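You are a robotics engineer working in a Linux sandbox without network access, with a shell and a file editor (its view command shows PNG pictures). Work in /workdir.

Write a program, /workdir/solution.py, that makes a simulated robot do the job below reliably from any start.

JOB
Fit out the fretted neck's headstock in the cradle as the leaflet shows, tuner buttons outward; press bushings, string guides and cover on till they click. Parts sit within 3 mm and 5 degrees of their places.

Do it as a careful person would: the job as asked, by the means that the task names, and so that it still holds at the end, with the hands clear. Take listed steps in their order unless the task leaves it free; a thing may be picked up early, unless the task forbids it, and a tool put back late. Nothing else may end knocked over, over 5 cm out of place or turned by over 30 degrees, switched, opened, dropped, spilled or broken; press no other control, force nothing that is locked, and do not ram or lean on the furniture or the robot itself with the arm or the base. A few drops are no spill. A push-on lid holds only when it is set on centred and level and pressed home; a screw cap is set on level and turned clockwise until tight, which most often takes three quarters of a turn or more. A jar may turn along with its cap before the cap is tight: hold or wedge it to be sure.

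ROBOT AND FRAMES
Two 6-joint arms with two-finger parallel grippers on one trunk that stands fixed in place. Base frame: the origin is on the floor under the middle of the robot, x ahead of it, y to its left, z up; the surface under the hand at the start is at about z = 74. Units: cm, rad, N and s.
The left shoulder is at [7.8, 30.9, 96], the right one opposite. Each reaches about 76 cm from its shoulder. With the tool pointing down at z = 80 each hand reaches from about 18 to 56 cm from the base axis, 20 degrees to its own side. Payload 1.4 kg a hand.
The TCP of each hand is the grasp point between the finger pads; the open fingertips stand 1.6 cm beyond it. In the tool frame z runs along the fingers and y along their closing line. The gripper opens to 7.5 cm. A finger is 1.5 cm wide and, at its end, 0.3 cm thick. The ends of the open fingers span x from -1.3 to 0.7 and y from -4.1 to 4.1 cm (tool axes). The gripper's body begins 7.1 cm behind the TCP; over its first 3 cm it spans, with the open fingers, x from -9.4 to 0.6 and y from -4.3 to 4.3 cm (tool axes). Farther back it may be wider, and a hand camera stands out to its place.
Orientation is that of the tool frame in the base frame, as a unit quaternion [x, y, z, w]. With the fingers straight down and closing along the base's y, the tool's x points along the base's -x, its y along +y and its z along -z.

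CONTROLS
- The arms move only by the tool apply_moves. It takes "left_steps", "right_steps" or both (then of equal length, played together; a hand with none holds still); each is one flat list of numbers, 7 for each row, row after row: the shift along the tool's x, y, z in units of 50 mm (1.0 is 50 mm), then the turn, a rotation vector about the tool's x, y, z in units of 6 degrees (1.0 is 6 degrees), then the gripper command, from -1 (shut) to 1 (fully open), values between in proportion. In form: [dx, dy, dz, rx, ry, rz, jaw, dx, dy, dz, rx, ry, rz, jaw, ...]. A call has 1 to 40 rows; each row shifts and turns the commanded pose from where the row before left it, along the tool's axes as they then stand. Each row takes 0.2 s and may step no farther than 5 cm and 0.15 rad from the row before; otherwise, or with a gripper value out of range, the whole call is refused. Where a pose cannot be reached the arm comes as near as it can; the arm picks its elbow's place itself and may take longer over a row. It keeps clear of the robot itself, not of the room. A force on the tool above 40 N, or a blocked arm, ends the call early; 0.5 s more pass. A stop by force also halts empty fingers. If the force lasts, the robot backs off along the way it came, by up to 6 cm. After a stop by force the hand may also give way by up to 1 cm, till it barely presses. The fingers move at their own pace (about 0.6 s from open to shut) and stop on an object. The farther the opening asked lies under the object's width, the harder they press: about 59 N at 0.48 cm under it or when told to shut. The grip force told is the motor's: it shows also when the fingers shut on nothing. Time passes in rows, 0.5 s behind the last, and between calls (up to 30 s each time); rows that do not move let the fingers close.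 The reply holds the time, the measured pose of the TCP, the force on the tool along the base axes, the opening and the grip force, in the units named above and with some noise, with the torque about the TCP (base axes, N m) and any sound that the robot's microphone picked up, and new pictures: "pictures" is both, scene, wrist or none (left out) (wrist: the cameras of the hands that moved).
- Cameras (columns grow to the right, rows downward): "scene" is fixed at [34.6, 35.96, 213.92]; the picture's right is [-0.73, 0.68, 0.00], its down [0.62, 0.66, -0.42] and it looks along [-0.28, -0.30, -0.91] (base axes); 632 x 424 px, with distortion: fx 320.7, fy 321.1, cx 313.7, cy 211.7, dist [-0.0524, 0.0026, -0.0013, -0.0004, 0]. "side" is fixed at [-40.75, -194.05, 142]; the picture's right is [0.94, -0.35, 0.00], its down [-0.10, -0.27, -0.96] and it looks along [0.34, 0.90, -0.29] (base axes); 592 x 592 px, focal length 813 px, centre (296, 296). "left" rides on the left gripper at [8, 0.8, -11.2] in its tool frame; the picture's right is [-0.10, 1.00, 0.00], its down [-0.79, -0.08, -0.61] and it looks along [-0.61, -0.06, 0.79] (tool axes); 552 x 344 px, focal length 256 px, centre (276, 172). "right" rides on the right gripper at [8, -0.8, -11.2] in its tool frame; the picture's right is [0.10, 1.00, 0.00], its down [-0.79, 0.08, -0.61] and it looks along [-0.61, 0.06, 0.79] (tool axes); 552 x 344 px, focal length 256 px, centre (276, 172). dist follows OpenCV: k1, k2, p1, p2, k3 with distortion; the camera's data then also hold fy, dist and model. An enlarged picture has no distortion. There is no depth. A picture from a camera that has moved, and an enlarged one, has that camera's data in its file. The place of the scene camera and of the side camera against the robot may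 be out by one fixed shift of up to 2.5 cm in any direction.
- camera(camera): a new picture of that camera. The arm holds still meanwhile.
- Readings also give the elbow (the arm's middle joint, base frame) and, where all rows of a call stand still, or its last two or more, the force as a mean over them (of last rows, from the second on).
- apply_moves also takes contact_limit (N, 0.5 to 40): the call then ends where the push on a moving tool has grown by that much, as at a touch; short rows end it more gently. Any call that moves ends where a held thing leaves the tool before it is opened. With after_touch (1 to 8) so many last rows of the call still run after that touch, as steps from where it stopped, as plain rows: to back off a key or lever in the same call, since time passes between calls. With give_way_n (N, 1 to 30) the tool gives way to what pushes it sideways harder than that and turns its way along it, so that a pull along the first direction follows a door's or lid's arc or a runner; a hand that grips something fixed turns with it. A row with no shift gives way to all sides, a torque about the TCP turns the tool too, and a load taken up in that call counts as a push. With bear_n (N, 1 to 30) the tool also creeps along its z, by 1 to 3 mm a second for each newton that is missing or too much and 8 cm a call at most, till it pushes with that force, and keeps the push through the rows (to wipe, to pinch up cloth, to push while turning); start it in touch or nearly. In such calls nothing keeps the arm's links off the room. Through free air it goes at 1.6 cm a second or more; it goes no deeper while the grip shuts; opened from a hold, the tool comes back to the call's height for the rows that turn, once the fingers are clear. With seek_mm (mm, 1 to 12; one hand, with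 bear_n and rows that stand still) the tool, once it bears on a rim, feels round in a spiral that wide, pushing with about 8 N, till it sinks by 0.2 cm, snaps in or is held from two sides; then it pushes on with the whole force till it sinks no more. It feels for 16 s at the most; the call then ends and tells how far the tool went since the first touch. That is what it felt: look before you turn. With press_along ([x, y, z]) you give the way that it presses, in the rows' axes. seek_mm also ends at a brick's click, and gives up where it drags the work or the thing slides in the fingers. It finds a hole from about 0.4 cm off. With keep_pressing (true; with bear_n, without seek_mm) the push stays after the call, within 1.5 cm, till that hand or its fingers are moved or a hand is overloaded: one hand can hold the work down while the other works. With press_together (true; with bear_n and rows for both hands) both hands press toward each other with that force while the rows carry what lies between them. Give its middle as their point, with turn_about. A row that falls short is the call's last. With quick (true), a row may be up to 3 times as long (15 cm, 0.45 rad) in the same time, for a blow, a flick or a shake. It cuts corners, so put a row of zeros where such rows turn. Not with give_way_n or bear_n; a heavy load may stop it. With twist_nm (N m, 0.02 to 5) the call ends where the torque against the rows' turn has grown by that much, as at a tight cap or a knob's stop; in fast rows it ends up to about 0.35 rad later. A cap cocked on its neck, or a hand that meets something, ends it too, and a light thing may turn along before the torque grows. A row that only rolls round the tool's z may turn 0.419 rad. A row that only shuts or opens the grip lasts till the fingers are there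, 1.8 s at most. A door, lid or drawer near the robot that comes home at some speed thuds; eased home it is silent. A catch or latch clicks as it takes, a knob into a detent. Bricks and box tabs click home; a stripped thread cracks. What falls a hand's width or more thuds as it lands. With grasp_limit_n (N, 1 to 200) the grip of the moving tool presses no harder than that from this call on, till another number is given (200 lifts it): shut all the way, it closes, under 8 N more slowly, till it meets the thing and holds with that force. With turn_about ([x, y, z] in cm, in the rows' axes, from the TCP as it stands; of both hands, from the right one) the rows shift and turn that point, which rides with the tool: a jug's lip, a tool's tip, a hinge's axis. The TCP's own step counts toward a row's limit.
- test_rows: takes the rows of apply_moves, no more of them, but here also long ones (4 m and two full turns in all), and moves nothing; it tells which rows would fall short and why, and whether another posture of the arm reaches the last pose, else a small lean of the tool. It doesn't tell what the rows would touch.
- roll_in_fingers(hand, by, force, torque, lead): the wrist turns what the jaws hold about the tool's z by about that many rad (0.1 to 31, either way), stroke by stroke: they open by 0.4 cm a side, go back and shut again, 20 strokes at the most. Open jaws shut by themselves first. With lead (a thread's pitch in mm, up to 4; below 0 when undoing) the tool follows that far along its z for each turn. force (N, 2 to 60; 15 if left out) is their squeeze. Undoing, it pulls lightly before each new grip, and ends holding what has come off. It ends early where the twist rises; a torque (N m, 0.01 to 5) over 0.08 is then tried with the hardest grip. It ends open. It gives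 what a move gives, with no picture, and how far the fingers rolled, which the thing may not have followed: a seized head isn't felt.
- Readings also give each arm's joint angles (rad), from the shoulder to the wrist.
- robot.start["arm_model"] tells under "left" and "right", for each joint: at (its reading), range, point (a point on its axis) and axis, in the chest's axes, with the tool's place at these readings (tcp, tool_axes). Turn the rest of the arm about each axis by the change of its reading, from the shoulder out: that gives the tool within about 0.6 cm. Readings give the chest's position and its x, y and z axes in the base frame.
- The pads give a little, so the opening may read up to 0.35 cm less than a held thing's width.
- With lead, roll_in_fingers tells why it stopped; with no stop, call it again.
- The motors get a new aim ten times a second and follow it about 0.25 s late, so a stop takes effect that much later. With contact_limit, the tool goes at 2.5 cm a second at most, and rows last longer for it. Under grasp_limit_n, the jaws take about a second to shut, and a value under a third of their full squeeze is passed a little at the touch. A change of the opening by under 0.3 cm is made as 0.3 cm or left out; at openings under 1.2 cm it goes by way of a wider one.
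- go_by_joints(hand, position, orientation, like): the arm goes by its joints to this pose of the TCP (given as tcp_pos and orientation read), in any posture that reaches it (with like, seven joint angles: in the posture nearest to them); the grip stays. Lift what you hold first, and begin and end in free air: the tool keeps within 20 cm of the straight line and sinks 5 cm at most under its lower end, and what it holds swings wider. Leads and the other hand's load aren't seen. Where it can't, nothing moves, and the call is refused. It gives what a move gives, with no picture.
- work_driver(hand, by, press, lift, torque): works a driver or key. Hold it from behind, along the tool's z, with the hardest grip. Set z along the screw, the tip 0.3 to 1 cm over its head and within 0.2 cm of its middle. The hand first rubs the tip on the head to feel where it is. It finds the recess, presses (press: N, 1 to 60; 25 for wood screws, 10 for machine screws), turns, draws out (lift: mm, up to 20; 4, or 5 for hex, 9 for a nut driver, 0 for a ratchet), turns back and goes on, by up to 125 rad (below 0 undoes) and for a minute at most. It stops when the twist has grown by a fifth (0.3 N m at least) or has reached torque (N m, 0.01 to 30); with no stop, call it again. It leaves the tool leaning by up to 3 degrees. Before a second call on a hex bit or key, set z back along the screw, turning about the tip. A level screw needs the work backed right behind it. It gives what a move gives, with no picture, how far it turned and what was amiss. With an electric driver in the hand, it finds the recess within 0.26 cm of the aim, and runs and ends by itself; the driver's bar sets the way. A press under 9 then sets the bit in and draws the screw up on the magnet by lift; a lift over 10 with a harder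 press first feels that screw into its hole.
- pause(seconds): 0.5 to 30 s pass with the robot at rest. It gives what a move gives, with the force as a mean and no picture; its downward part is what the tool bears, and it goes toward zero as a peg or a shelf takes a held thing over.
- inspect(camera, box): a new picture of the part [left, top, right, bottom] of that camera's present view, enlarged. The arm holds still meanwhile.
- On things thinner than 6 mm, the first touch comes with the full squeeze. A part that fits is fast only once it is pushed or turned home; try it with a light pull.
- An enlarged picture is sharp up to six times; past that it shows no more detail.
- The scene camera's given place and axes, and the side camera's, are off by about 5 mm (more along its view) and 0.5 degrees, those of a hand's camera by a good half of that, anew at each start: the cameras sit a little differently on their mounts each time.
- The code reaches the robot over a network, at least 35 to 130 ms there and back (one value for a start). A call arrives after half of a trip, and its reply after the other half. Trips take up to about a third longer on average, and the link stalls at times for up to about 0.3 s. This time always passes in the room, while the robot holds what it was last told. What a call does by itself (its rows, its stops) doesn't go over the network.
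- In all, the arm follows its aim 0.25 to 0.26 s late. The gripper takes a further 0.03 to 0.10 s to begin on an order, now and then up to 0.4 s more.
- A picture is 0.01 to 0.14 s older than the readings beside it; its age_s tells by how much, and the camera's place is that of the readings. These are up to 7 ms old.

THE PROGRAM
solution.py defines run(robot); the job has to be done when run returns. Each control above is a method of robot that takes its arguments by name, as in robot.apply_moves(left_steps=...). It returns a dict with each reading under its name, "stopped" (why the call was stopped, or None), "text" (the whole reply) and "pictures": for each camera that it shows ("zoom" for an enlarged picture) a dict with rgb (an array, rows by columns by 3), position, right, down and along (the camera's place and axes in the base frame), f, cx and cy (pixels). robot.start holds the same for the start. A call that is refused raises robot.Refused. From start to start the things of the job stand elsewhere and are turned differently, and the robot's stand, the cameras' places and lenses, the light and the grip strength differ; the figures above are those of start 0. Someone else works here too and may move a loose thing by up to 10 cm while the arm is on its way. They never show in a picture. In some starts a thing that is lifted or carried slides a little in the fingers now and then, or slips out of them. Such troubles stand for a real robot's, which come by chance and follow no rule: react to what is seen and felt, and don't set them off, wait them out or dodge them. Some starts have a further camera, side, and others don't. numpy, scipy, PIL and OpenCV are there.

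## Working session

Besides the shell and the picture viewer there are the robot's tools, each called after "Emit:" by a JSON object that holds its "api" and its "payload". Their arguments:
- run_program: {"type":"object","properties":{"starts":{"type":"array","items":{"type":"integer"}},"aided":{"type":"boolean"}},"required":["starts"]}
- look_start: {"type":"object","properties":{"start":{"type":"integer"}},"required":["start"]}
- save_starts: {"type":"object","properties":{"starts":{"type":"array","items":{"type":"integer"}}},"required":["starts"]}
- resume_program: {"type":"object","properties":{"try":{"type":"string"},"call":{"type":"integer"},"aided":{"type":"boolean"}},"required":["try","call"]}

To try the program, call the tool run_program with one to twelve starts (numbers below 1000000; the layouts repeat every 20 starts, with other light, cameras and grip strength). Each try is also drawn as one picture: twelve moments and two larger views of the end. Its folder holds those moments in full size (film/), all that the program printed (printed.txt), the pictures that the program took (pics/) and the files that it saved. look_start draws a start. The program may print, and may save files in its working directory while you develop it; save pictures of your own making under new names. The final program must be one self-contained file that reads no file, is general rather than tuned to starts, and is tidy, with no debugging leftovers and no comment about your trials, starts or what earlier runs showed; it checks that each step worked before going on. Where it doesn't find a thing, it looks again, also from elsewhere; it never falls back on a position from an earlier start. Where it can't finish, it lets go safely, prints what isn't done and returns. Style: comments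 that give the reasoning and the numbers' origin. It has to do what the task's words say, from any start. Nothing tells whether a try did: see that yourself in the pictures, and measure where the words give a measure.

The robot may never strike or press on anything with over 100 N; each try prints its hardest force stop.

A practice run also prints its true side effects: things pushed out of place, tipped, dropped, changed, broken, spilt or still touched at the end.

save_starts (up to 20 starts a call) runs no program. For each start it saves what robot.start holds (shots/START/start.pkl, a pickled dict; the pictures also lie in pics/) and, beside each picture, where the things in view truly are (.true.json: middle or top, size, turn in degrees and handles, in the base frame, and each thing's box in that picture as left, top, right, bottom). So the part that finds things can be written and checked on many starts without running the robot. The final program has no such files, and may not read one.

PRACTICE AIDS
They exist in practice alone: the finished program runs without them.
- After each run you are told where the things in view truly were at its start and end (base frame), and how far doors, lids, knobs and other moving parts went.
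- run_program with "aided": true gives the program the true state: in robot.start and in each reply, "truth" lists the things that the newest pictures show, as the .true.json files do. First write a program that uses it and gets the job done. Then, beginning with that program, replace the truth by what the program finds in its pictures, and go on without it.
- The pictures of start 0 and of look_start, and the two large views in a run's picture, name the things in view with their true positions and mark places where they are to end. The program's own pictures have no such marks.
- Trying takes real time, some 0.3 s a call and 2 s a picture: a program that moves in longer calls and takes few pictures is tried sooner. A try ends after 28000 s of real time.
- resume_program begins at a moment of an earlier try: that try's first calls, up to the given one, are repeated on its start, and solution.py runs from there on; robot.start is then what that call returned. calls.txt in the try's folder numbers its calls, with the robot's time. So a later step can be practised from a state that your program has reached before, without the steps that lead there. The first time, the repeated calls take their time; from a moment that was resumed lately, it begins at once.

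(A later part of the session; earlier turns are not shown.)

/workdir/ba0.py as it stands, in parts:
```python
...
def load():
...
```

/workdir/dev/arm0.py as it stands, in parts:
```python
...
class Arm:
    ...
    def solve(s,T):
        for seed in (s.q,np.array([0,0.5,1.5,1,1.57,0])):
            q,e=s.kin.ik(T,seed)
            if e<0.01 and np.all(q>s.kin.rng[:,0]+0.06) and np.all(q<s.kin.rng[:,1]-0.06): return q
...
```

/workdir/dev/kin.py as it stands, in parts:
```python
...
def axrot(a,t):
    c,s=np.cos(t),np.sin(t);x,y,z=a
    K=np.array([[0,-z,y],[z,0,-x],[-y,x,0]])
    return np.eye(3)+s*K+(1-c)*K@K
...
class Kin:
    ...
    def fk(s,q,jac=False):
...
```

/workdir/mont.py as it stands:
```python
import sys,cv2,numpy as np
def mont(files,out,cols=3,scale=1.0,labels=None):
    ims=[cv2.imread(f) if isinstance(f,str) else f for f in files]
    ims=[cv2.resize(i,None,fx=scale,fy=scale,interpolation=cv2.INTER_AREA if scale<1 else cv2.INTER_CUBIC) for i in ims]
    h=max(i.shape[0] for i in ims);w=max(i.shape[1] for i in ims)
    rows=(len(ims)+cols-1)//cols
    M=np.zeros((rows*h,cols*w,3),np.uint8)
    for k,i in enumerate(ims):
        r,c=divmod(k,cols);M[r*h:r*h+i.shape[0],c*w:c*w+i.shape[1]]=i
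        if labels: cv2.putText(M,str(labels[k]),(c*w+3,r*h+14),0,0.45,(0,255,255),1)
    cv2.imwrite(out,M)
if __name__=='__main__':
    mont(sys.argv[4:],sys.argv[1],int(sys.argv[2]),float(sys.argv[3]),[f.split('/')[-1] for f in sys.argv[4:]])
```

Emit:
{"api": "run_program", "payload": {"starts": [0,20]}}

```text
start 0: the program ran to its end; ended at 169 s after 120 calls; force stops 2, the hardest at 40 N; side effects: none; picture: runs/010_start0/film.png
truly, at the start (base frame, cm): fretted neck middle [33.9, -36.1, 75.3], turned -88.0 degrees; machine head middle [33.2, 12.6, 75.9], turned 84.0 degrees; machine head middle [23.9, -0.7, 75.9], turned -11.0 degrees; machine head middle [28.1, 2.1, 75.9], turned 6.0 degrees; machine head middle [28.9, 7.5, 75.9], turned 118.0 degrees; machine head middle [38.9, 12.7, 75.9], turned 175.0 degrees; machine head middle [37.0, 7.5, 75.9], turned -92.0 degrees; slotted bone nut middle [27.6, 16.6, 74.6], turned -170.0 degrees; tuner bushing middle [53.2, 13.9, 76.0], turned 82.0 degrees; tuner bushing middle [33.0, 18.6, 74.6], turned -13.0 degrees; tuner bushing middle [30.5, 26.6, 74.6], turned 153.0 degrees; tuner bushing middle [47.9, 18.3, 76.0], turned -47.0 degrees; tuner bushing middle [35.8, -0.4, 74.6], turned -67.0 degrees; tuner bushing middle [38.4, 23.0, 74.6], turned 98.0 degrees; string guide middle [24.0, -15.7, 74.6], turned 45.0 degrees; string guide middle [50.2, 10.1, 74.5], turned -145.0 degrees
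truly, at the end (base frame, cm): fretted neck middle [33.9, -36.1, 75.3], turned -88.0 degrees; machine head middle [33.2, 12.6, 75.9], turned 84.0 degrees; machine head middle [23.9, -0.7, 75.9], turned -11.0 degrees; machine head middle [28.1, 2.1, 75.9], turned 6.0 degrees; machine head middle [28.9, 7.5, 75.9], turned 118.0 degrees; machine head middle [38.9, 12.7, 75.9], turned 175.0 degrees; machine head middle [37.0, 7.5, 75.9], turned -92.0 degrees; slotted bone nut middle [27.6, 16.6, 74.6], turned -170.0 degrees; tuner bushing middle [53.2, 13.9, 76.0], turned 82.0 degrees; tuner bushing middle [33.0, 18.6, 74.6], turned -13.0 degrees; tuner bushing middle [30.5, 26.6, 74.6], turned 153.0 degrees; tuner bushing middle [47.9, 18.3, 76.0], turned -47.0 degrees; tuner bushing middle [38.4, 23.0, 74.6], turned 98.0 degrees; string guide middle [50.2, 10.1, 74.5], turned -145.0 degrees; truss rod cover middle [55.3, 25.2, 74.6], turned 61.0 degrees; neck cradle middle [47.8, -28.0, 76.2], turned -90.0 degrees
STOPPED stopped in row 1 (right hand): the arm was blocked (forearm on something outside); the commanded pose is now the measured one
STOPPED stopped in row 4 (right hand): the force on the tool passed its limit at 40 N (the readings are from after the stop); the commanded pose is now the measured one
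STOPPED stopped in row 2 (right hand): the force on the tool changed by as much as was asked; the commanded pose now lies on the row's line, as far along as the tool got
{'stopped': None, 'text': 'right hand would fall short: row 1 (row 1: joint 4 at its end (1 is at the shoulder); short by 31.8 cm and 0.0 rad; no clear posture reaches the last pose from here)', 'right hand would fall short': 'row 1 (row 1: joint 4 at its end (1 is at the shoulder); short by 31.8 cm and 0.0 rad; no clear posture reaches the last pose from here)', 'pictures': {}}

start 20: the program ran to its end; ended at 174 s after 123 calls; force stops 3, the hardest at 47 N; side effects: none; picture: runs/010_start20/film.png
truly, at the start (base frame, cm): fretted neck middle [33.9, -36.1, 75.3], turned -88.0 degrees; machine head middle [33.2, 12.6, 75.9], turned 84.0 degrees; machine head middle [23.9, -0.7, 75.9], turned -11.0 degrees; machine head middle [28.1, 2.1, 75.9], turned 6.0 degrees; machine head middle [28.9, 7.5, 75.9], turned 118.0 degrees; machine head middle [38.9, 12.7, 75.9], turned 175.0 degrees; machine head middle [37.0, 7.5, 75.9], turned -92.0 degrees; slotted bone nut middle [27.6, 16.6, 74.6], turned -170.0 degrees; tuner bushing middle [53.2, 13.9, 76.0], turned 82.0 degrees; tuner bushing middle [33.0, 18.6, 74.6], turned -13.0 degrees; tuner bushing middle [30.5, 26.6, 74.6], turned 153.0 degrees; tuner bushing middle [47.9, 18.3, 76.0], turned -47.0 degrees; tuner bushing middle [35.8, -0.4, 74.6], turned -67.0 degrees; tuner bushing middle [38.4, 23.0, 74.6], turned 98.0 degrees; string guide middle [24.0, -15.7, 74.6], turned 45.0 degrees; string guide middle [50.2, 10.1, 74.5], turned -145.0 degrees
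truly, at the end (base frame, cm): fretted neck middle [33.9, -36.1, 75.3], turned -88.0 degrees; machine head middle [33.2, 12.6, 75.9], turned 84.0 degrees; machine head middle [23.9, -0.7, 75.9], turned -11.0 degrees; machine head middle [28.1, 2.1, 75.9], turned 6.0 degrees; machine head middle [28.9, 7.5, 75.9], turned 118.0 degrees; machine head middle [38.9, 12.7, 75.9], turned 175.0 degrees; machine head middle [37.0, 7.5, 75.9], turned -92.0 degrees; slotted bone nut middle [27.6, 16.6, 74.6], turned -170.0 degrees; tuner bushing middle [53.2, 13.9, 76.0], turned 82.0 degrees; tuner bushing middle [33.0, 18.6, 74.6], turned -13.0 degrees; tuner bushing middle [30.5, 26.6, 74.6], turned 153.0 degrees; tuner bushing middle [47.9, 18.3, 76.0], turned -47.0 degrees; tuner bushing middle [35.8, -0.4, 74.6], turned -67.0 degrees; tuner bushing middle [38.4, 23.0, 74.6], turned 98.0 degrees; string guide middle [24.0, -15.7, 74.6], turned 45.0 degrees; string guide middle [50.2, 10.1, 74.5], turned -145.0 degrees
STOPPED stopped in row 3 (right hand): the arm was blocked; the commanded pose is now the measured one
STOPPED stopped in row 1 (right hand): the arm was blocked (forearm on something outside); the commanded pose is now the measured one
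STOPPED stopped in row 4 (right hand): the force on the tool passed its limit at 40 N (the readings are from after the stop); the commanded pose is now the measured one
STOPPED stopped in row 3 (right hand): the force on the tool passed its limit at 40 N (the readings are from after the stop); the commanded pose is now the measured one
STOPPED stopped in row 5 (right hand): the force on the tool passed its limit at 47 N (the readings are from after the stop); the commanded pose is now the measured one
STOPPED stopped in row 2 (right hand): the force on the tool changed by as much as was asked; the commanded pose now lies on the row's line, as far along as the tool got
{'stopped': None, 'text': "right hand would fall short: row 1 (row 1: the arm can't take that pose from this posture; short by 31.5 cm and 0.0 rad; no clear posture reaches the last pose from here)", 'right hand would fall short': "row 1 (row 1: the arm can't take that pose from this posture; short by 31.5 cm and 0.0 rad; no clear posture reaches the last pose from here)", 'pictures': {}}
```

```bash
cd /workdir && cat > an.py <<'E'
import sys,pickle;sys.path.insert(0,'dev')
from kin import *
np.set_printoptions(precision=1,suppress=True,linewidth=220)
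am,log=pickle.load(open(sys.argv[1]+'/log.pkl','rb'));K=Kin(am['right'],np.array([0,0,96.]))
q0=log[0][2]
for i,(tag,q,qc,f,m,t,st,tx) in enumerate(log):
    if tag=='ramp':
        if i%2==0 or i>30 and 0:print(tag,((qc-q0)*1000).round(0),(q-q0)*1000,f)
    else: print(tag,(qc-q)*1000,K.fk(q)[:3,3],f,m*100,t,(st or '')[:60])
E
python3 an.py runs/010_start0; cat runs/010_start0/calls.txt | cut -c1-150 | sed -n '1,6p;85,125p'
```

```text
ramp [0. 0. 0. 0. 0. 0.] [ 10.1 -13.2  -3.6   3.5  -6.7  13.2] [0.3 0.8 1.5]
ramp [2. 6. 4. 4. 4. 4.] [  9.7 -12.1  -4.3   3.3  -6.6  13.1] [-1.6 -0.2  0.4]
ramp [ 4. 12.  8.  8.  8.  8.] [ 9.2 -9.2 -3.8  3.3 -6.4 13.1] [-2.5 -0.6  1.6]
ramp [ 6. 18. 12. 12. 12. 12.] [ 9.5 -5.1 -2.5  3.1 -1.5 13.1] [-1.5 -1.1  1.9]
ramp [ 8. 24. 16. 16. 16. 16.] [ 9.1  4.4 -1.8 10.6 -1.4 13.1] [-1.8 -0.1  2.1]
ramp [10. 30. 20. 20. 20. 20.] [ 9.7  5.3  3.3 11.1  5.4 13.1] [-0.8 -0.6  2.5]
ramp [12. 36. 24. 24. 24. 24.] [12.4 11.2 13.3 10.6 11.9 15. ] [0.1 0.5 2.1]
ramp [14. 42. 28. 28. 28. 28.] [12.2 21.2 13.7 16.1 12.2 16.2] [-1.1 -1.1  1.9]
ramp [16. 48. 32. 32. 32. 32.] [13.5 23.7 16.5 19.7 19.5 22.1] [-0.4 -0.4  2.6]
ramp [18. 54. 36. 36. 36. 36.] [14.1 32.9 22.3 28.3 21.6 27.1] [ 0.1 -1.6  2.4]
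ramp [20. 60. 40. 40. 40. 40.] [15.1 38.7 25.7 31.4 23.2 27.2] [ 0.7 -0.5  2.5]
ramp [22. 66. 44. 44. 44. 44.] [15.5 46.3 30.9 31.2 31.1 34.2] [-2.2 -0.9  1.3]
ramp [24. 72. 48. 48. 48. 48.] [17.  49.1 34.3 33.7 37.3 36.2] [-1.3 -1.3  2.7]
ramp [26. 78. 52. 52. 52. 52.] [16.2 56.6 41.1 38.3 35.6 37.1] [-1.5 -1.9  2.1]
ramp [28. 84. 56. 56. 56. 56.] [18.4 60.9 40.9 40.  40.5 44.1] [ 0.5 -1.6  2.4]
ramp [30. 90. 60. 60. 60. 60.] [20.6 70.6 44.8 47.1 44.4 48.1] [ 1.1 -0.6  2. ]
ramp [28. 84. 56. 56. 56. 56.] [21.  69.7 46.9 50.6 44.3 48.2] [1.4 0.7 2. ]
ramp [26. 78. 52. 52. 52. 52.] [20.5 69.4 48.5 51.3 44.5 48.1] [-2.3 -0.6  0.8]
ramp [24. 72. 48. 48. 48. 48.] [19.5 69.2 48.3 51.2 42.9 48. ] [-1.7 -0.6  0.5]
ramp [22. 66. 44. 44. 44. 44.] [20.4 68.3 48.5 50.8 44.5 48.1] [-2.  -1.6 -0.3]
ramp [20. 60. 40. 40. 40. 40.] [18.7 68.5 47.6 48.9 42.4 46.1] [ 1.6  0.7 -0.9]
ramp [18. 54. 36. 36. 36. 36.] [17.3 68.  46.9 42.5 42.2 46.2] [-1.1 -0.6 -1.9]
ramp [16. 48. 32. 32. 32. 32.] [16.  66.9 47.3 42.8 41.9 41.3] [-1.5 -0.3 -2.5]
ramp [14. 42. 28. 28. 28. 28.] [15.  66.7 41.3 40.9 40.3 39.2] [-2.6 -0.7 -2.5]
ramp [12. 36. 24. 24. 24. 24.] [15.5 66.  41.3 31.3 38.1 34.2] [-0.1  0.3 -3. ]
ramp [10. 30. 20. 20. 20. 20.] [14.5 63.  39.2 25.8 33.5 29.1] [ 0.9  1.6 -2.4]
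ramp [ 8. 24. 16. 16. 16. 16.] [13.7 56.1 35.7 24.2 28.4 29.1] [ 1.3  2.3 -2.4]
ramp [ 6. 18. 12. 12. 12. 12.] [13.4 53.4 26.7 24.  24.5 25.1] [ 0.8  0.7 -3.9]
ramp [ 4. 12.  8.  8.  8.  8.] [11.  45.3 25.3 21.2 18.6 20.1] [ 0.3  0.6 -3.1]
ramp [2. 6. 4. 4. 4. 4.] [10.3 44.2 22.  17.4 18.2 18.2] [-0.4  1.2 -3.1]
ramp [0. 0. 0. 0. 0. 0.] [ 8.3 39.  14.9 17.4 12.2 15.2] [-1.2  0.8 -3.2]
ramp [-2. -6. -4. -4. -4. -4.] [ 7.4 26.8 12.7  9.3 11.1 11.2] [-0.7  0.3 -4.2]
ramp [ -4. -12.  -8.  -8.  -8.  -8.] [ 4.3 25.6  8.3  7.5  4.6  8.1] [ 0.6  0.9 -4.7]
ramp [ -6. -18. -12. -12. -12. -12.] [ 2.5 18.1  4.4 -0.   2.5  1.1] [ 0.5  0.9 -2.8]
dither0 [-0.4 -7.8 -4.6  4.1 -0.2 -1.3] [48.2 -7.9 83.8] [-2.7 -0.5 -0.7] [ 3. -5. -1.] 60.5 
dither0 [-0.3 -3.1  0.1  0.2 -0.3  1.8] [47.8 -8.1 83.7] [-2.  -0.4 -0.3] [ 0. -3. -1.] 64.3 
dither0 [ 3.1 -9.8  2.1 -4.   0.1 -0.7] [47.9 -8.  83.8] [ 3.1  1.4 -0.8] [-4.  3. -5.] 68.0 
dither0 [-0.1 -4.2 -4.3 -5.   1.6  2.6] [48.1 -8.1 83.9] [2.8 1.6 1.1] [-2.  4. -1.] 71.8 
dither0 [ 2.  -4.5  1.5 -6.7  1.7  2.7] [47.6 -8.3 83.7] [-1.4 -1.  -0.5] [ 0. -1. -5.] 75.6 
dither0 [ 1.8 -5.4  0.1 -5.4  1.8  1.6] [47.9 -8.  83.9] [-0.4  0.7 -0.7] [-3. -1. -1.] 79.4 
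dither0 [-0.2  0.9 -4.6 -3.1  0.6  1.7] [47.7 -8.2 83.5] [-1.3 -0.4 -0.7] [-1. -1. -3.] 83.2 
dither0 [ 1.6 -5.6 -0.8  0.5 -0.7  0.4] [47.9 -8.  83.8] [-1.3  0.  -0.9] [-1. -1.  0.] 87.0 
dither1 [-0.6 -2.4 -8.5  2.6  2.1  0.6] [47.8 -8.4 83.4] [-4.5 -1.6 -1.1] [ 2. -6. -3.] 92.7 
dither1 [ 0.4 -6.9 -2.4  1.7  1.3  0.5] [47.9 -8.1 83.8] [-0.9 -0.9 -1.8] [ 2. -2.  0.] 98.3 
dither1 [ 1.  -6.5 -2.3 -2.5  2.3  2.9] [48.  -8.  83.9] [-3.2 -2.  -1.2] [-1. -7. -1.] 104.1 
dither1 [-1.1 -3.3 -2.4 -1.2  1.1  1. ] [48.  -8.1 83.6] [-0.9 -1.   0.1] [ 1.  3. -1.] 110.1 
dither1 [ 1.3 -3.4 -9.8  2.7  1.2 -2.2] [47.7 -8.2 83.3] [-3.2 -1.5 -2.1] [ 3. -5. -3.] 115.8 
dither1 [ 2.8 -0.9  0.3 -3.1  2.9  0.3] [47.8 -7.9 83.9] [2.2 0.7 0.4] [-4.  2.  3.] 121.6 
dither1 [ 0.4 -2.8 -3.  -0.1  3.6 -0.3] [47.6 -8.1 83.6] [1.8 1.  0.1] [-2.  3.  1.] 127.2 
dither1 [ 1.5 -5.5 -5.3 -3.5  0.7 -0.7] [47.7 -8.  83.5] [-0.9 -1.3 -1.5] [-4.  2. -2.] 133.0 
press [ -3.8  33.7  17.6 -23.5  17.1  12.3] [ 48.6 -24.5  81.2] [-2.4 -1.   4.4] [1. 5. 9.] 136.8 
press [ -5.   45.4  24.2 -23.1  15.6  12.2] [ 49.  -24.5  81.1] [-2.8  0.1  5.4] [2. 5. 9.] 137.6 
press [ -4.9  58.9  23.5 -15.7  15.5  12.2] [ 49.4 -24.4  81. ] [-4.4 -0.3  7. ] [ 2.  4. 12.] 138.4 
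press [ -4.5  74.8  22.3 -12.4  15.3  12.2] [ 49.8 -24.4  80.8] [-4.9 -0.6  7.7] [ 3. -1.  8.] 139.2 
press [ -5.3  89.7  22.7 -12.6  15.6  12.2] [ 50.1 -24.3  80.7] [-7.2 -0.4  8.6] [5. 0. 9.] 139.9 
press [ -7.2 112.7  23.2 -10.8  17.6  10.2] [ 50.5 -24.1  81. ] [-0.3  0.3 -0.7] [3. 0. 1.] 141.2 stopped in row 1 (right hand): the arm was blocked (forearm 
pre [ -7.2 115.9  29.9 -42.9  21.9   3.4] [ 49.7 -24.1  83.9] [0.9 0.3 2.4] [ -1. -10.  -2.] 143.7 
Xbear [-7.9 49.5  9.9 77.4 22.1  3.3] [ 50.9 -23.9  81.3] [-0.2  0.   3.2] [ 3. 12. -4.] 146.2 
Xpause [-8.1 48.7  8.6 80.4 22.2  3.3] [ 50.9 -23.9  81.2] [ 0.3 -0.8  3.1] [ 4.  7. -2.] 147.8 
Xbear [ -9.9  30.7  -9.4 210.3  22.5   3.2] [ 52.9 -23.6  81. ] [-5.4 -0.7  2.3] [ 6. -1. -1.] 150.5 stopped in row 10 (right hand): the arm was blocked (forearm
Xpause [-10.5  32.5  -9.4 210.3  22.7   2.1] [ 52.9 -23.5  81.1] [-1.3 -0.2  0.3] [ 8.  2. -3.] 152.1 
afterbeara [ -20.8   38.6 -127.9  197.    13.5  -17.8] [ 48.6 -23.7  85.5] [ 0.2  1.9 -4.7] [  0. -30. -14.] 154.6 
afterbearb [   7.1  121.2 -128.8  168.    17.5    3.2] [ 48.8 -24.9  88.6] [-14.1  -3.1   3.6] [ 12. -82.  -7.] 156.2 
Xgbj [  5.1  45.  -22.5  -4.6  10.1  -3.7] [ 47.6 -25.1  87.2] [ 6.8  0.4 -3.4] [-1. 11. -4.] 157.3 stopped (right hand): the force on the tool passed its limit
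aftergbja [  6.7  62.  -56.2   5.3  -7.3  -8.8] [ 46.8 -25.5  94.8] [ 2.4  1.  -3.8] [-7.  8. -6.] 159.9 
aftergbjb [  9.1  99.4 -19.3  26.   24.5  14.2] [ 48.2 -25.   97.6] [ 0.8 -0.5  2.4] [ 8. -7.  9.] 161.5 
Xlimit [   6.4  394.3  162.2 -501.4   10.     2.3] [ 47.9 -25.1  90. ] [-2.6  0.2  1. ] [ -2. -57.  -3.] 164.5 stopped in row 2 (right hand): the force on the tool changed
afterlimita [ -0.4 -42.2  16.6 -38.6 -10.7 -10.4] [ 47.4 -25.3  96.6] [ 1.8  0.3 -2.1] [-7.  5. -7.] 167.0 
afterlimitb [  7.2  -3.5  43.7 -12.9  22.8  19.5] [ 48.5 -25.1  99.2] [ 0.3 -0.9  2.1] [ 4. -4. 11.] 168.6 
1 0.1 s test_rows
2 1.9 s apply_moves
3 1.9 s test_rows
4 3.1 s apply_moves
5 3.9 s apply_moves
6 4.6 s apply_moves
85 115.8 s apply_moves
86 121.6 s apply_moves
87 127.2 s apply_moves
88 133.0 s apply_moves
89 133.1 s test_rows
90 134.8 s apply_moves
91 134.9 s test_rows
92 136.1 s apply_moves
93 136.8 s apply_moves
94 137.6 s apply_moves
95 138.4 s apply_moves
96 139.2 s apply_moves
97 139.9 s apply_moves
98 141.2 s apply_moves
99 141.3 s test_rows
100 142.4 s apply_moves
101 142.5 s test_rows
102 143.7 s apply_moves
103 146.2 s apply_moves
104 147.8 s pause
105 150.5 s apply_moves
106 152.1 s pause
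107 153.0 s apply_moves
108 154.6 s apply_moves
109 156.2 s apply_moves
110 157.3 s go_by_joints
111 158.3 s apply_moves
112 159.9 s apply_moves
113 161.5 s apply_moves
114 161.5 s test_rows
115 162.9 s apply_moves
116 164.5 s apply_moves
117 165.4 s apply_moves
118 167.0 s apply_moves
119 168.6 s apply_moves
120 168.6 s test_rows
```

View /workdir/runs/010_start0/film.png

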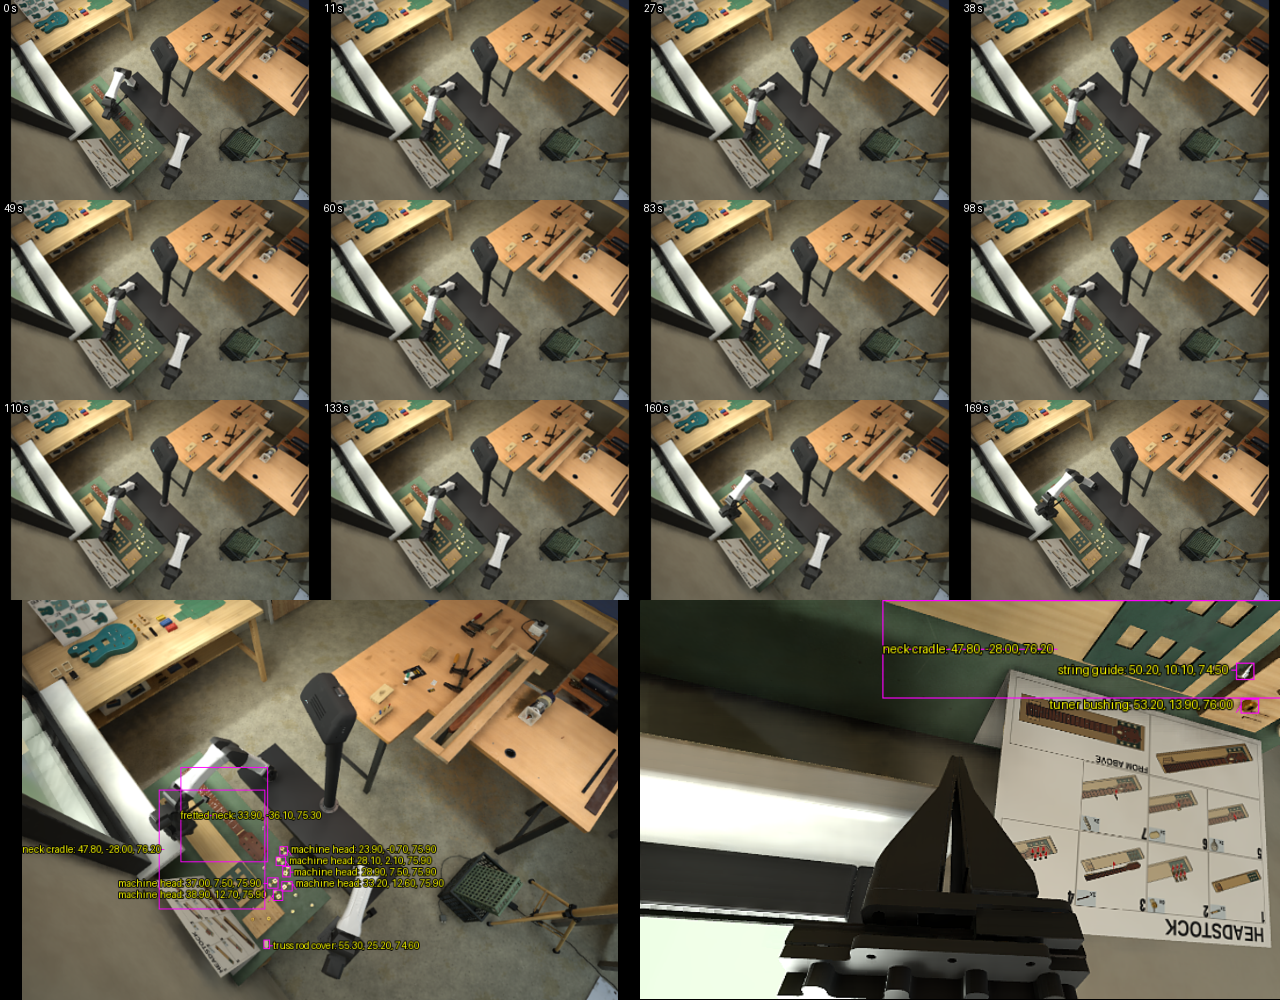

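```bash
cd /workdir && ls shots/*/pics/*side.png | wc -l; python3 - <<'E'
import cv2,glob,sys
from mont import mont
fs=sorted(glob.glob('shots/*/pics/*side.png'),key=lambda f:int(f.split('/')[1]))
mont(fs[:12],'v/a.png',4,0.7,[f.split('/')[1] for f in fs[:12]])
E
ls runs/010_start0/film
```

```text
20
00_0s.png
01_11s.png
02_27s.png
03_38s.png
04_49s.png
05_60s.png
06_83s.png
07_98s.png
08_110s.png
09_133s.png
10_160s.png
11_169s.png
```

View /workdir/v/a.png

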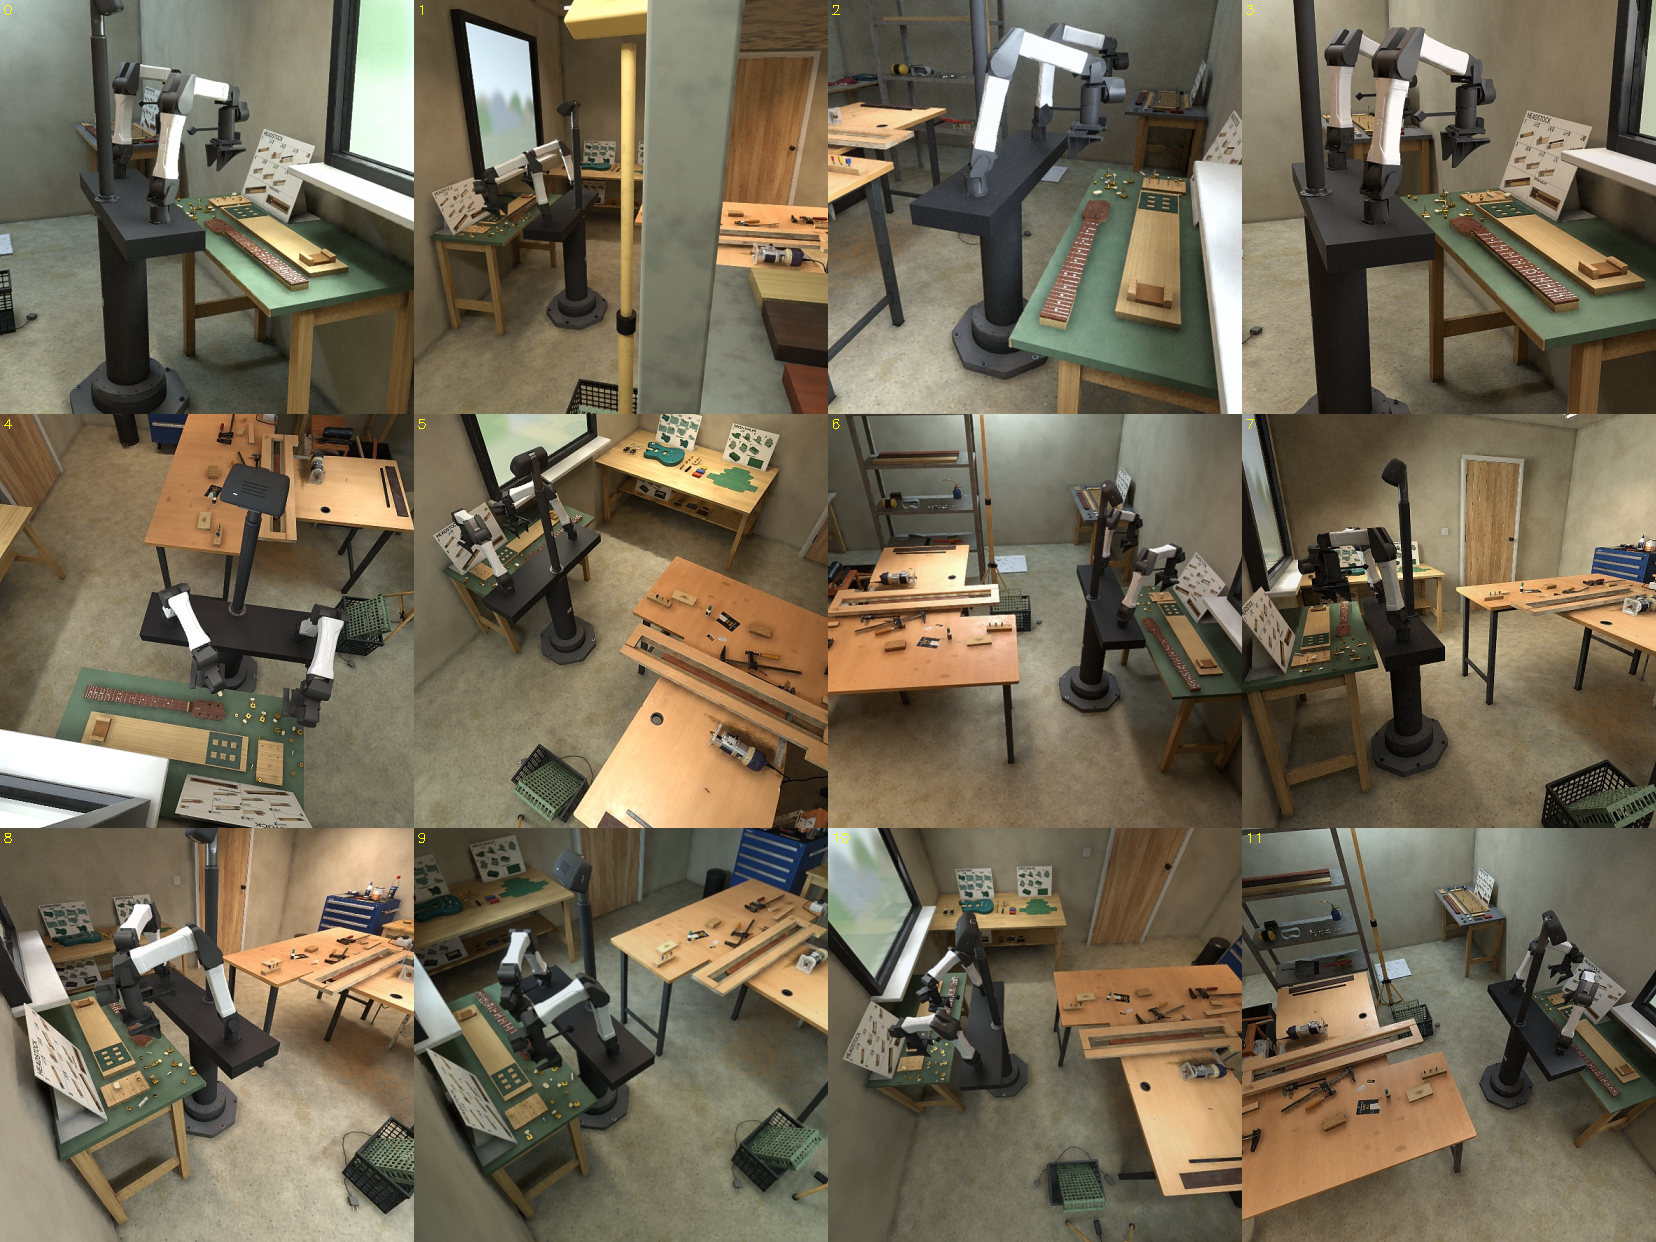

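```bash
cd /workdir && python3 - <<'E'
import cv2,numpy as np
from mont import mont
a=cv2.imread('shots/0/pics/000_side.png')[130:430,220:592];b=cv2.imread('runs/010_start0/film/09_133s.png');print(b.shape)
c=cv2.imread('shots/0/pics/000_scene.png')[150:350,60:308]
mont([cv2.resize(a,None,fx=2,fy=2,interpolation=cv2.INTER_CUBIC),cv2.resize(c,None,fx=3,fy=3,interpolation=cv2.INTER_CUBIC)],'v/a.png',2)
E
ls shots/0/pics; cat shots/0/pics/000_side.true.json | head -c 1500; cat runs/010_start20/printed.txt | head -3; python3 an.py runs/010_start20 | tail -28
```

```text
(400, 640, 3)
000_left.json
000_left.png
000_left.true.json
000_right.json
000_right.png
000_right.true.json
000_scene.json
000_scene.png
000_scene.true.json
000_side.json
000_side.png
000_side.true.json
{"time_s": 0.0, "things": [{"name": "fretted neck", "centre": [33.9, -36.1, 75.3], "size": [64.1, 8.0, 2.5], "yaw": -88.0, "tilt": 0, "foot_top_z": [74.0, 76.5], "box": [291, 312, 441, 417]}, {"name": "machine head", "centre": [33.2, 12.6, 75.9], "size": [2.0, 4.4, 3.8], "yaw": 84.0, "tilt": 0, "foot_top_z": [74.0, 77.8], "box": [272, 286, 289, 301]}, {"name": "machine head", "centre": [23.9, -0.7, 75.9], "size": [2.0, 4.4, 3.8], "yaw": -11.0, "tilt": 0, "foot_top_z": [74.0, 77.8]}, {"name": "machine head", "centre": [28.1, 2.1, 75.9], "size": [2.0, 4.4, 3.8], "yaw": 6.0, "tilt": 0, "foot_top_z": [74.0, 77.8], "box": [270, 300, 282, 315]}, {"name": "machine head", "centre": [28.9, 7.5, 75.9], "size": [2.0, 4.4, 3.8], "yaw": 118.0, "tilt": 0, "foot_top_z": [74.0, 77.8], "box": [266, 292, 280, 307]}, {"name": "machine head", "centre": [38.9, 12.7, 75.9], "size": [2.0, 4.4, 3.8], "yaw": 175.0, "tilt": 0, "foot_top_z": [74.0, 77.8], "box": [296, 283, 304, 298]}, {"name": "machine head", "centre": [37.0, 7.5, 75.9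], "size": [2.0, 4.4, 3.8], "yaw": -92.0, "tilt": 0, "foot_top_z": [74.0, 77.8], "box": [291, 291, 308, 305]}, {"name": "slotted bone nut", "centre": [27.6, 16.6, 74.6], "size": [0.6, 4.3, 1.2], "yaw": -170.0, "tilt": 0, "foot_top_z": [74.0, 75.1]}, {"name": "tuner bushing", "centre": [53.2, 13.9, 76.0], "size": [1.5, 1.5, 1.2], "yaw": 82.0, "tilt": 0, "foot_top_z": [75.4, 76.6]}, {"name": "tuner bushing", "centre": [33.0, 18.6, 74.6], "size": [1.5, 1.5, 1.2], "yaw": -13.STOPPED stopped in row 3 (right hand): the arm was blocked; the commanded pose is now the measured one
STOPPED stopped in row 1 (right hand): the arm was blocked (forearm on something outside); the commanded pose is now the measured one
STOPPED stopped in row 4 (right hand): the force on the tool passed its limit at 40 N (the readings are from after the stop); the commanded pose is now the measured one
dither1 [ 0.7 -5.8  1.  -3.   0.3 -1.9] [48.1 -8.  84. ] [3.2 1.9 0.2] [3. 3. 1.] 106.3 
dither1 [-1.5 -1.9  6.3 -1.7 -0.8 -2.8] [48.3 -8.  83.9] [-1.   0.2  0. ] [-2.  0.  1.] 112.2 
dither1 [ 0.3 -2.  -2.5 -1.2 -1.2 -2.9] [47.9 -8.1 83.6] [ 1.9  1.4 -1.7] [1. 3. 1.] 118.0 
dither1 [ 2.4 -6.1 -1.7 -1.   0.  -0.5] [47.7 -8.  83.6] [ 1.7  0.5 -0.6] [-7.  3.  3.] 123.8 
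dither1 [ 0.3 -6.1  5.1 -7.3 -0.4 -1.1] [47.7 -8.1 83.6] [ 0.6  0.3 -0.9] [ 2. -3. -1.] 129.4 
dither1 [ 2.1 -3.7 -0.9  1.4  0.5 -0.5] [47.9 -7.9 83.7] [ 0.  -0.1 -0.5] [ 0. -5.  4.] 135.2 
press [-12.9  36.7  22.4 -47.4  22.1  21.5] [ 48.2 -24.1  81.4] [0.3 0.5 2. ] [-7.  5.  2.] 139.6 
press [-11.   49.   29.6 -52.   24.2  21.5] [ 48.5 -24.1  81.3] [-1.  0.  3.] [-6. 10. -3.] 140.3 
press [-11.4  62.4  31.3 -48.7  24.3  21.4] [ 48.9 -24.1  81.1] [-0.7  0.3  4.3] [-5.  7.  0.] 141.2 
press [-11.5  77.2  33.  -49.5  24.3  21.4] [ 49.3 -24.   81. ] [-2.4 -0.7  5.8] [-6.  8. -2.] 142.0 
press [-11.   92.9  31.5 -45.6  24.2  21.5] [ 49.6 -24.   80.9] [-4.1  0.   6.3] [-7.  1. -2.] 142.8 
press [-11.  108.   31.4 -45.1  24.1  21.5] [ 50.  -24.   80.8] [-6.7 -0.1  6.7] [-8.  1. -6.] 143.6 
press [-11.3 124.8  27.7 -39.8  24.3  21.5] [ 50.3 -23.9  80.7] [-8.3 -1.1  8.4] [-5.  1. -2.] 144.4 
press [-11.9 140.7  21.8 -29.2  24.5  21.4] [ 50.7 -23.8  80.5] [-9.5 -1.5 10.9] [-5. -8. -3.] 145.2 
press [-12.7 167.3  23.3 -40.   22.1  21.5] [ 51.  -23.8  80.9] [0.1 0.8 1.2] [4. 1. 0.] 146.3 stopped in row 1 (right hand): the arm was blocked (forearm 
pre [-13.1  53.7   6.1  35.5  29.2  19.5] [ 49.8 -23.8  81.1] [-1.  -0.5 -0.6] [ 1. -6. -4.] 149.2 stopped in row 3 (right hand): the force on the tool passed 
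Xbear [-14.4  40.    3.6  96.   29.   19.5] [ 50.9 -23.6  80.8] [-4.8 -0.6  6. ] [-4.  6.  3.] 151.8 
Xpause [-14.5  39.9   2.9  99.3  29.   19.5] [ 51.  -23.6  80.8] [-4.9 -0.9  6.4] [-1.  6.  2.] 153.3 
Xbear [-15.2  34.1  -5.8 169.7  29.2  19.5] [ 52.2 -23.4  80.9] [-4.7  0.1  5.2] [ 1.  5. -2.] 155.3 stopped in row 7 (right hand): the arm was blocked; the comm
Xpause [-15.3  37.5  -6.1 169.4  29.3  19.4] [ 52.2 -23.4  81. ] [-1.3 -0.8  1.4] [-1.  0.  2.] 156.9 
afterbeara [ -17.2   43.3 -116.1  164.    11.6    2.4] [ 48.3 -24.   85.8] [-0.2  0.1 -5.3] [  4. -23. -15.] 159.5 
afterbearb [   8.6  107.1 -112.7  137.2   27.7   24.3] [ 48.5 -25.   88.3] [-9.8 -3.8  2.5] [ 16. -39.  -9.] 161.2 
Xgbj [  4.6  34.1 -25.4  -2.5  11.3   9.4] [ 47.4 -25.1  86.7] [-8.5 -2.2 -0.8] [2. 9. 8.] 162.0 
aftergbja [ -3.5 -23.8 -26.2  -8.2 -18.  -15.5] [ 47.  -25.2  92.3] [ 1.3  1.2 -3.8] [-6.  8. -9.] 164.6 
aftergbjb [ 6.7 18.   8.1 14.2 17.9 19.6] [ 48.6 -25.   95. ] [ 0.8 -0.3  1.6] [ 5. -8. 10.] 166.2 
Xlimit [  -8.1  408.5  117.4 -387.9  -45.8   -8.5] [ 49.3 -25.2  90. ] [-4.7 -0.3 -0.7] [-17. -32.  -5.] 169.8 stopped in row 2 (right hand): the force on the tool changed
afterlimita [  1.9 -55.2  24.  -57.2  -3.8  -8.9] [ 48.6 -25.4  96.1] [ 0.2  0.5 -2.6] [ -4.  12. -10.] 172.4 
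afterlimitb [ 14.6 -14.4  59.9 -28.8  26.9  23.2] [ 50.  -25.4  99.1] [1.2 0.1 1.7] [ 3. -8.  9.] 174.1 
```

View /workdir/v/a.png

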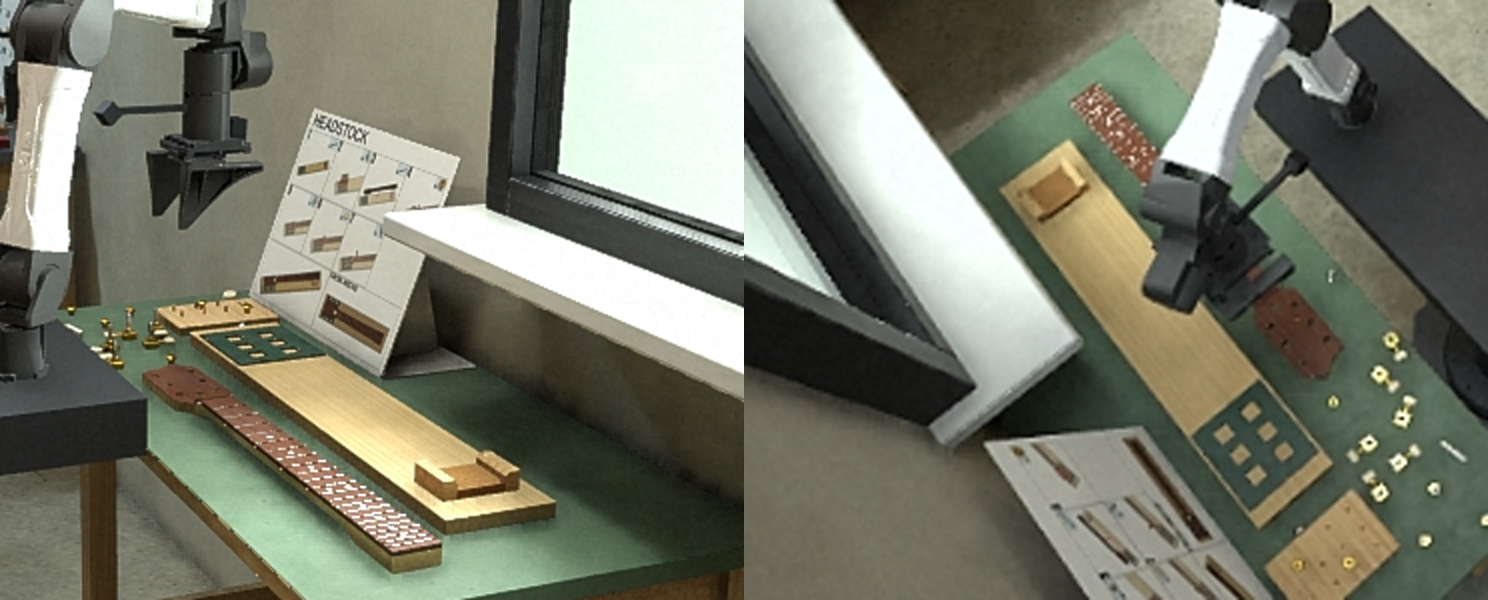

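```bash
cd /workdir && cat > tri.py <<'E'
import pickle,numpy as np,cv2
np.set_printoptions(precision=1,suppress=True)
def ray(p,u):
    K=np.array([[p['f'],0,p['cx']],[0,p.get('fy',p['f']),p['cy']],[0,0,1]])
    v=cv2.undistortPoints(np.array([[u]],float),K,np.array(p.get('dist',[0]*5),float))[0,0]
    d=v[0]*np.array(p['right'])+v[1]*np.array(p['down'])+np.array(p['along']);return np.array(p['position']),d/np.linalg.norm(d)
def tri(rs):
    A=sum(np.eye(3)-np.outer(d,d) for o,d in rs);b=sum((np.eye(3)-np.outer(d,d))@o for o,d in rs);return np.linalg.solve(A,b)
if __name__=='__main__':
    P=pickle.load(open('shots/0/start.pkl','rb'))['pictures']
    S=lambda x,y:ray(P['side'],(x/2+220,y/2+130));C=lambda x,y:ray(P['scene'],((x-744)/3+60,y/3+150))
    for n,a,b in(('sill front',(385,213),(1082,341)),('sill back',(485,204),(932,428)),('leaflet top right',(460,156),(985,442)),('leaflet foot right',(384,376),(1140,427)),('cradle heel near',(445,516),(1070,140)),('cradle heel far',(555,502),(1000,192))):
        print(n,tri([S(*a),C(*b)]))
E
python3 tri.py; python3 - <<'E'
import sys,pickle;sys.path.insert(0,'/workdir/dev')
from kin import *
np.set_printoptions(precision=1,suppress=True,linewidth=220)
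am,log=pickle.load(open('/workdir/runs/010_start0/log.pkl','rb'));K=Kin(am['right'],np.array([0,0,96.]))
for tag,q,*_ in log:
    if tag in('press','Xbear','Xlimit','Xgbj'):
        R=np.eye(3);p=np.zeros(3);P=[]
        for i in range(6):
            P.append(R@K.pt[i]+p);Ri=axrot(K.ax[i],q[i]-K.at[i]);p=R@(K.pt[i]-Ri@K.pt[i])+p;R=R@Ri
        T=K.fk(q);print(tag,*P[2:],T[:3,3],T[:3,2]*10,T[:3,:3]@[8,-.8,-11.2]+T[:3,3],T[:3,:3]@[-9.4,0,-7.1]+T[:3,3])
E
```

```text
sill front [ 52.3 -23.6  97.8]
sill back [ 68.9 -24.5  99.1]
leaflet top right [ 66.1 -18.3 103. ]
leaflet foot right [ 56.2 -18.5  75.1]
cradle heel near [ 38.4 -64.1  76.8]
cradle heel far [ 51.5 -64.1  76.4]
press [ 22.4 -28.  118.1] [ 43.9 -25.4 105.2] [ 50.2 -24.6  99.8] [ 47.9 -24.8  95. ] [ 48.6 -24.5  81.2] [ 3.6  0.7 -9.3] [ 37.3 -27.3  88.7] [ 54.6 -23.7  91.3]
press [ 22.5 -28.  118. ] [ 43.9 -25.3 105. ] [ 50.3 -24.5  99.7] [ 48.1 -24.7  94.9] [ 49.  -24.5  81.1] [ 3.8  0.7 -9.2] [ 37.6 -27.2  88.4] [ 54.9 -23.6  91.3]
press [ 22.5 -28.  118. ] [ 43.8 -25.3 104.7] [ 50.4 -24.5  99.5] [ 48.2 -24.7  94.7] [ 49.4 -24.4  81. ] [ 4.   0.7 -9.1] [ 37.9 -27.2  88. ] [ 55.1 -23.6  91.2]
press [ 22.6 -28.  117.9] [ 43.7 -25.4 104.5] [ 50.4 -24.6  99.4] [ 48.3 -24.7  94.6] [ 49.8 -24.4  80.8] [ 4.1  0.7 -9.1] [ 38.1 -27.2  87.6] [ 55.2 -23.6  91.2]
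press [ 22.6 -27.9 117.9] [ 43.7 -25.3 104.3] [ 50.4 -24.5  99.3] [ 48.4 -24.7  94.4] [ 50.1 -24.3  80.7] [ 4.3  0.8 -9. ] [ 38.3 -27.1  87.3] [ 55.4 -23.5  91.2]
press [ 22.5 -27.9 118. ] [ 43.6 -25.3 104.4] [ 50.4 -24.4  99.6] [ 48.5 -24.6  94.6] [ 50.5 -24.1  81. ] [ 4.5  0.8 -8.9] [ 38.6 -27.   87.3] [ 55.6 -23.4  91.6]
Xbear [ 22.5 -27.9 118. ] [ 43.7 -25.2 104.6] [ 50.6 -24.4  99.9] [ 48.7 -24.5  94.9] [ 50.9 -23.9  81.3] [ 4.6  0.9 -8.8] [ 38.9 -26.8  87.4] [ 55.9 -23.3  92. ]
Xbear [ 22.9 -27.8 117.7] [ 43.6 -25.2 103.5] [ 50.9 -24.3  99.5] [ 49.5 -24.3  94.4] [ 52.9 -23.6  81. ] [ 5.4  1.  -8.4] [ 40.4 -26.5  86. ] [ 56.9 -23.1  92.1]
Xgbj [ 19.5 -28.5 119.7] [ 43.1 -25.8 111.2] [ 49.4 -25.1 105.7] [ 47.  -25.3 101. ] [ 47.6 -25.1  87.2] [ 3.5  0.6 -9.3] [ 36.3 -27.5  94.7] [ 53.8 -24.3  97.2]
Xlimit [ 18.3 -28.6 120.3] [ 42.5 -25.9 113.8] [ 49.  -25.2 108.6] [ 46.8 -25.4 103.8] [ 47.9 -25.1  90. ] [ 3.9  0.6 -9.2] [ 36.4 -27.6  97.2] [ 53.7 -24.4 100.2]
```

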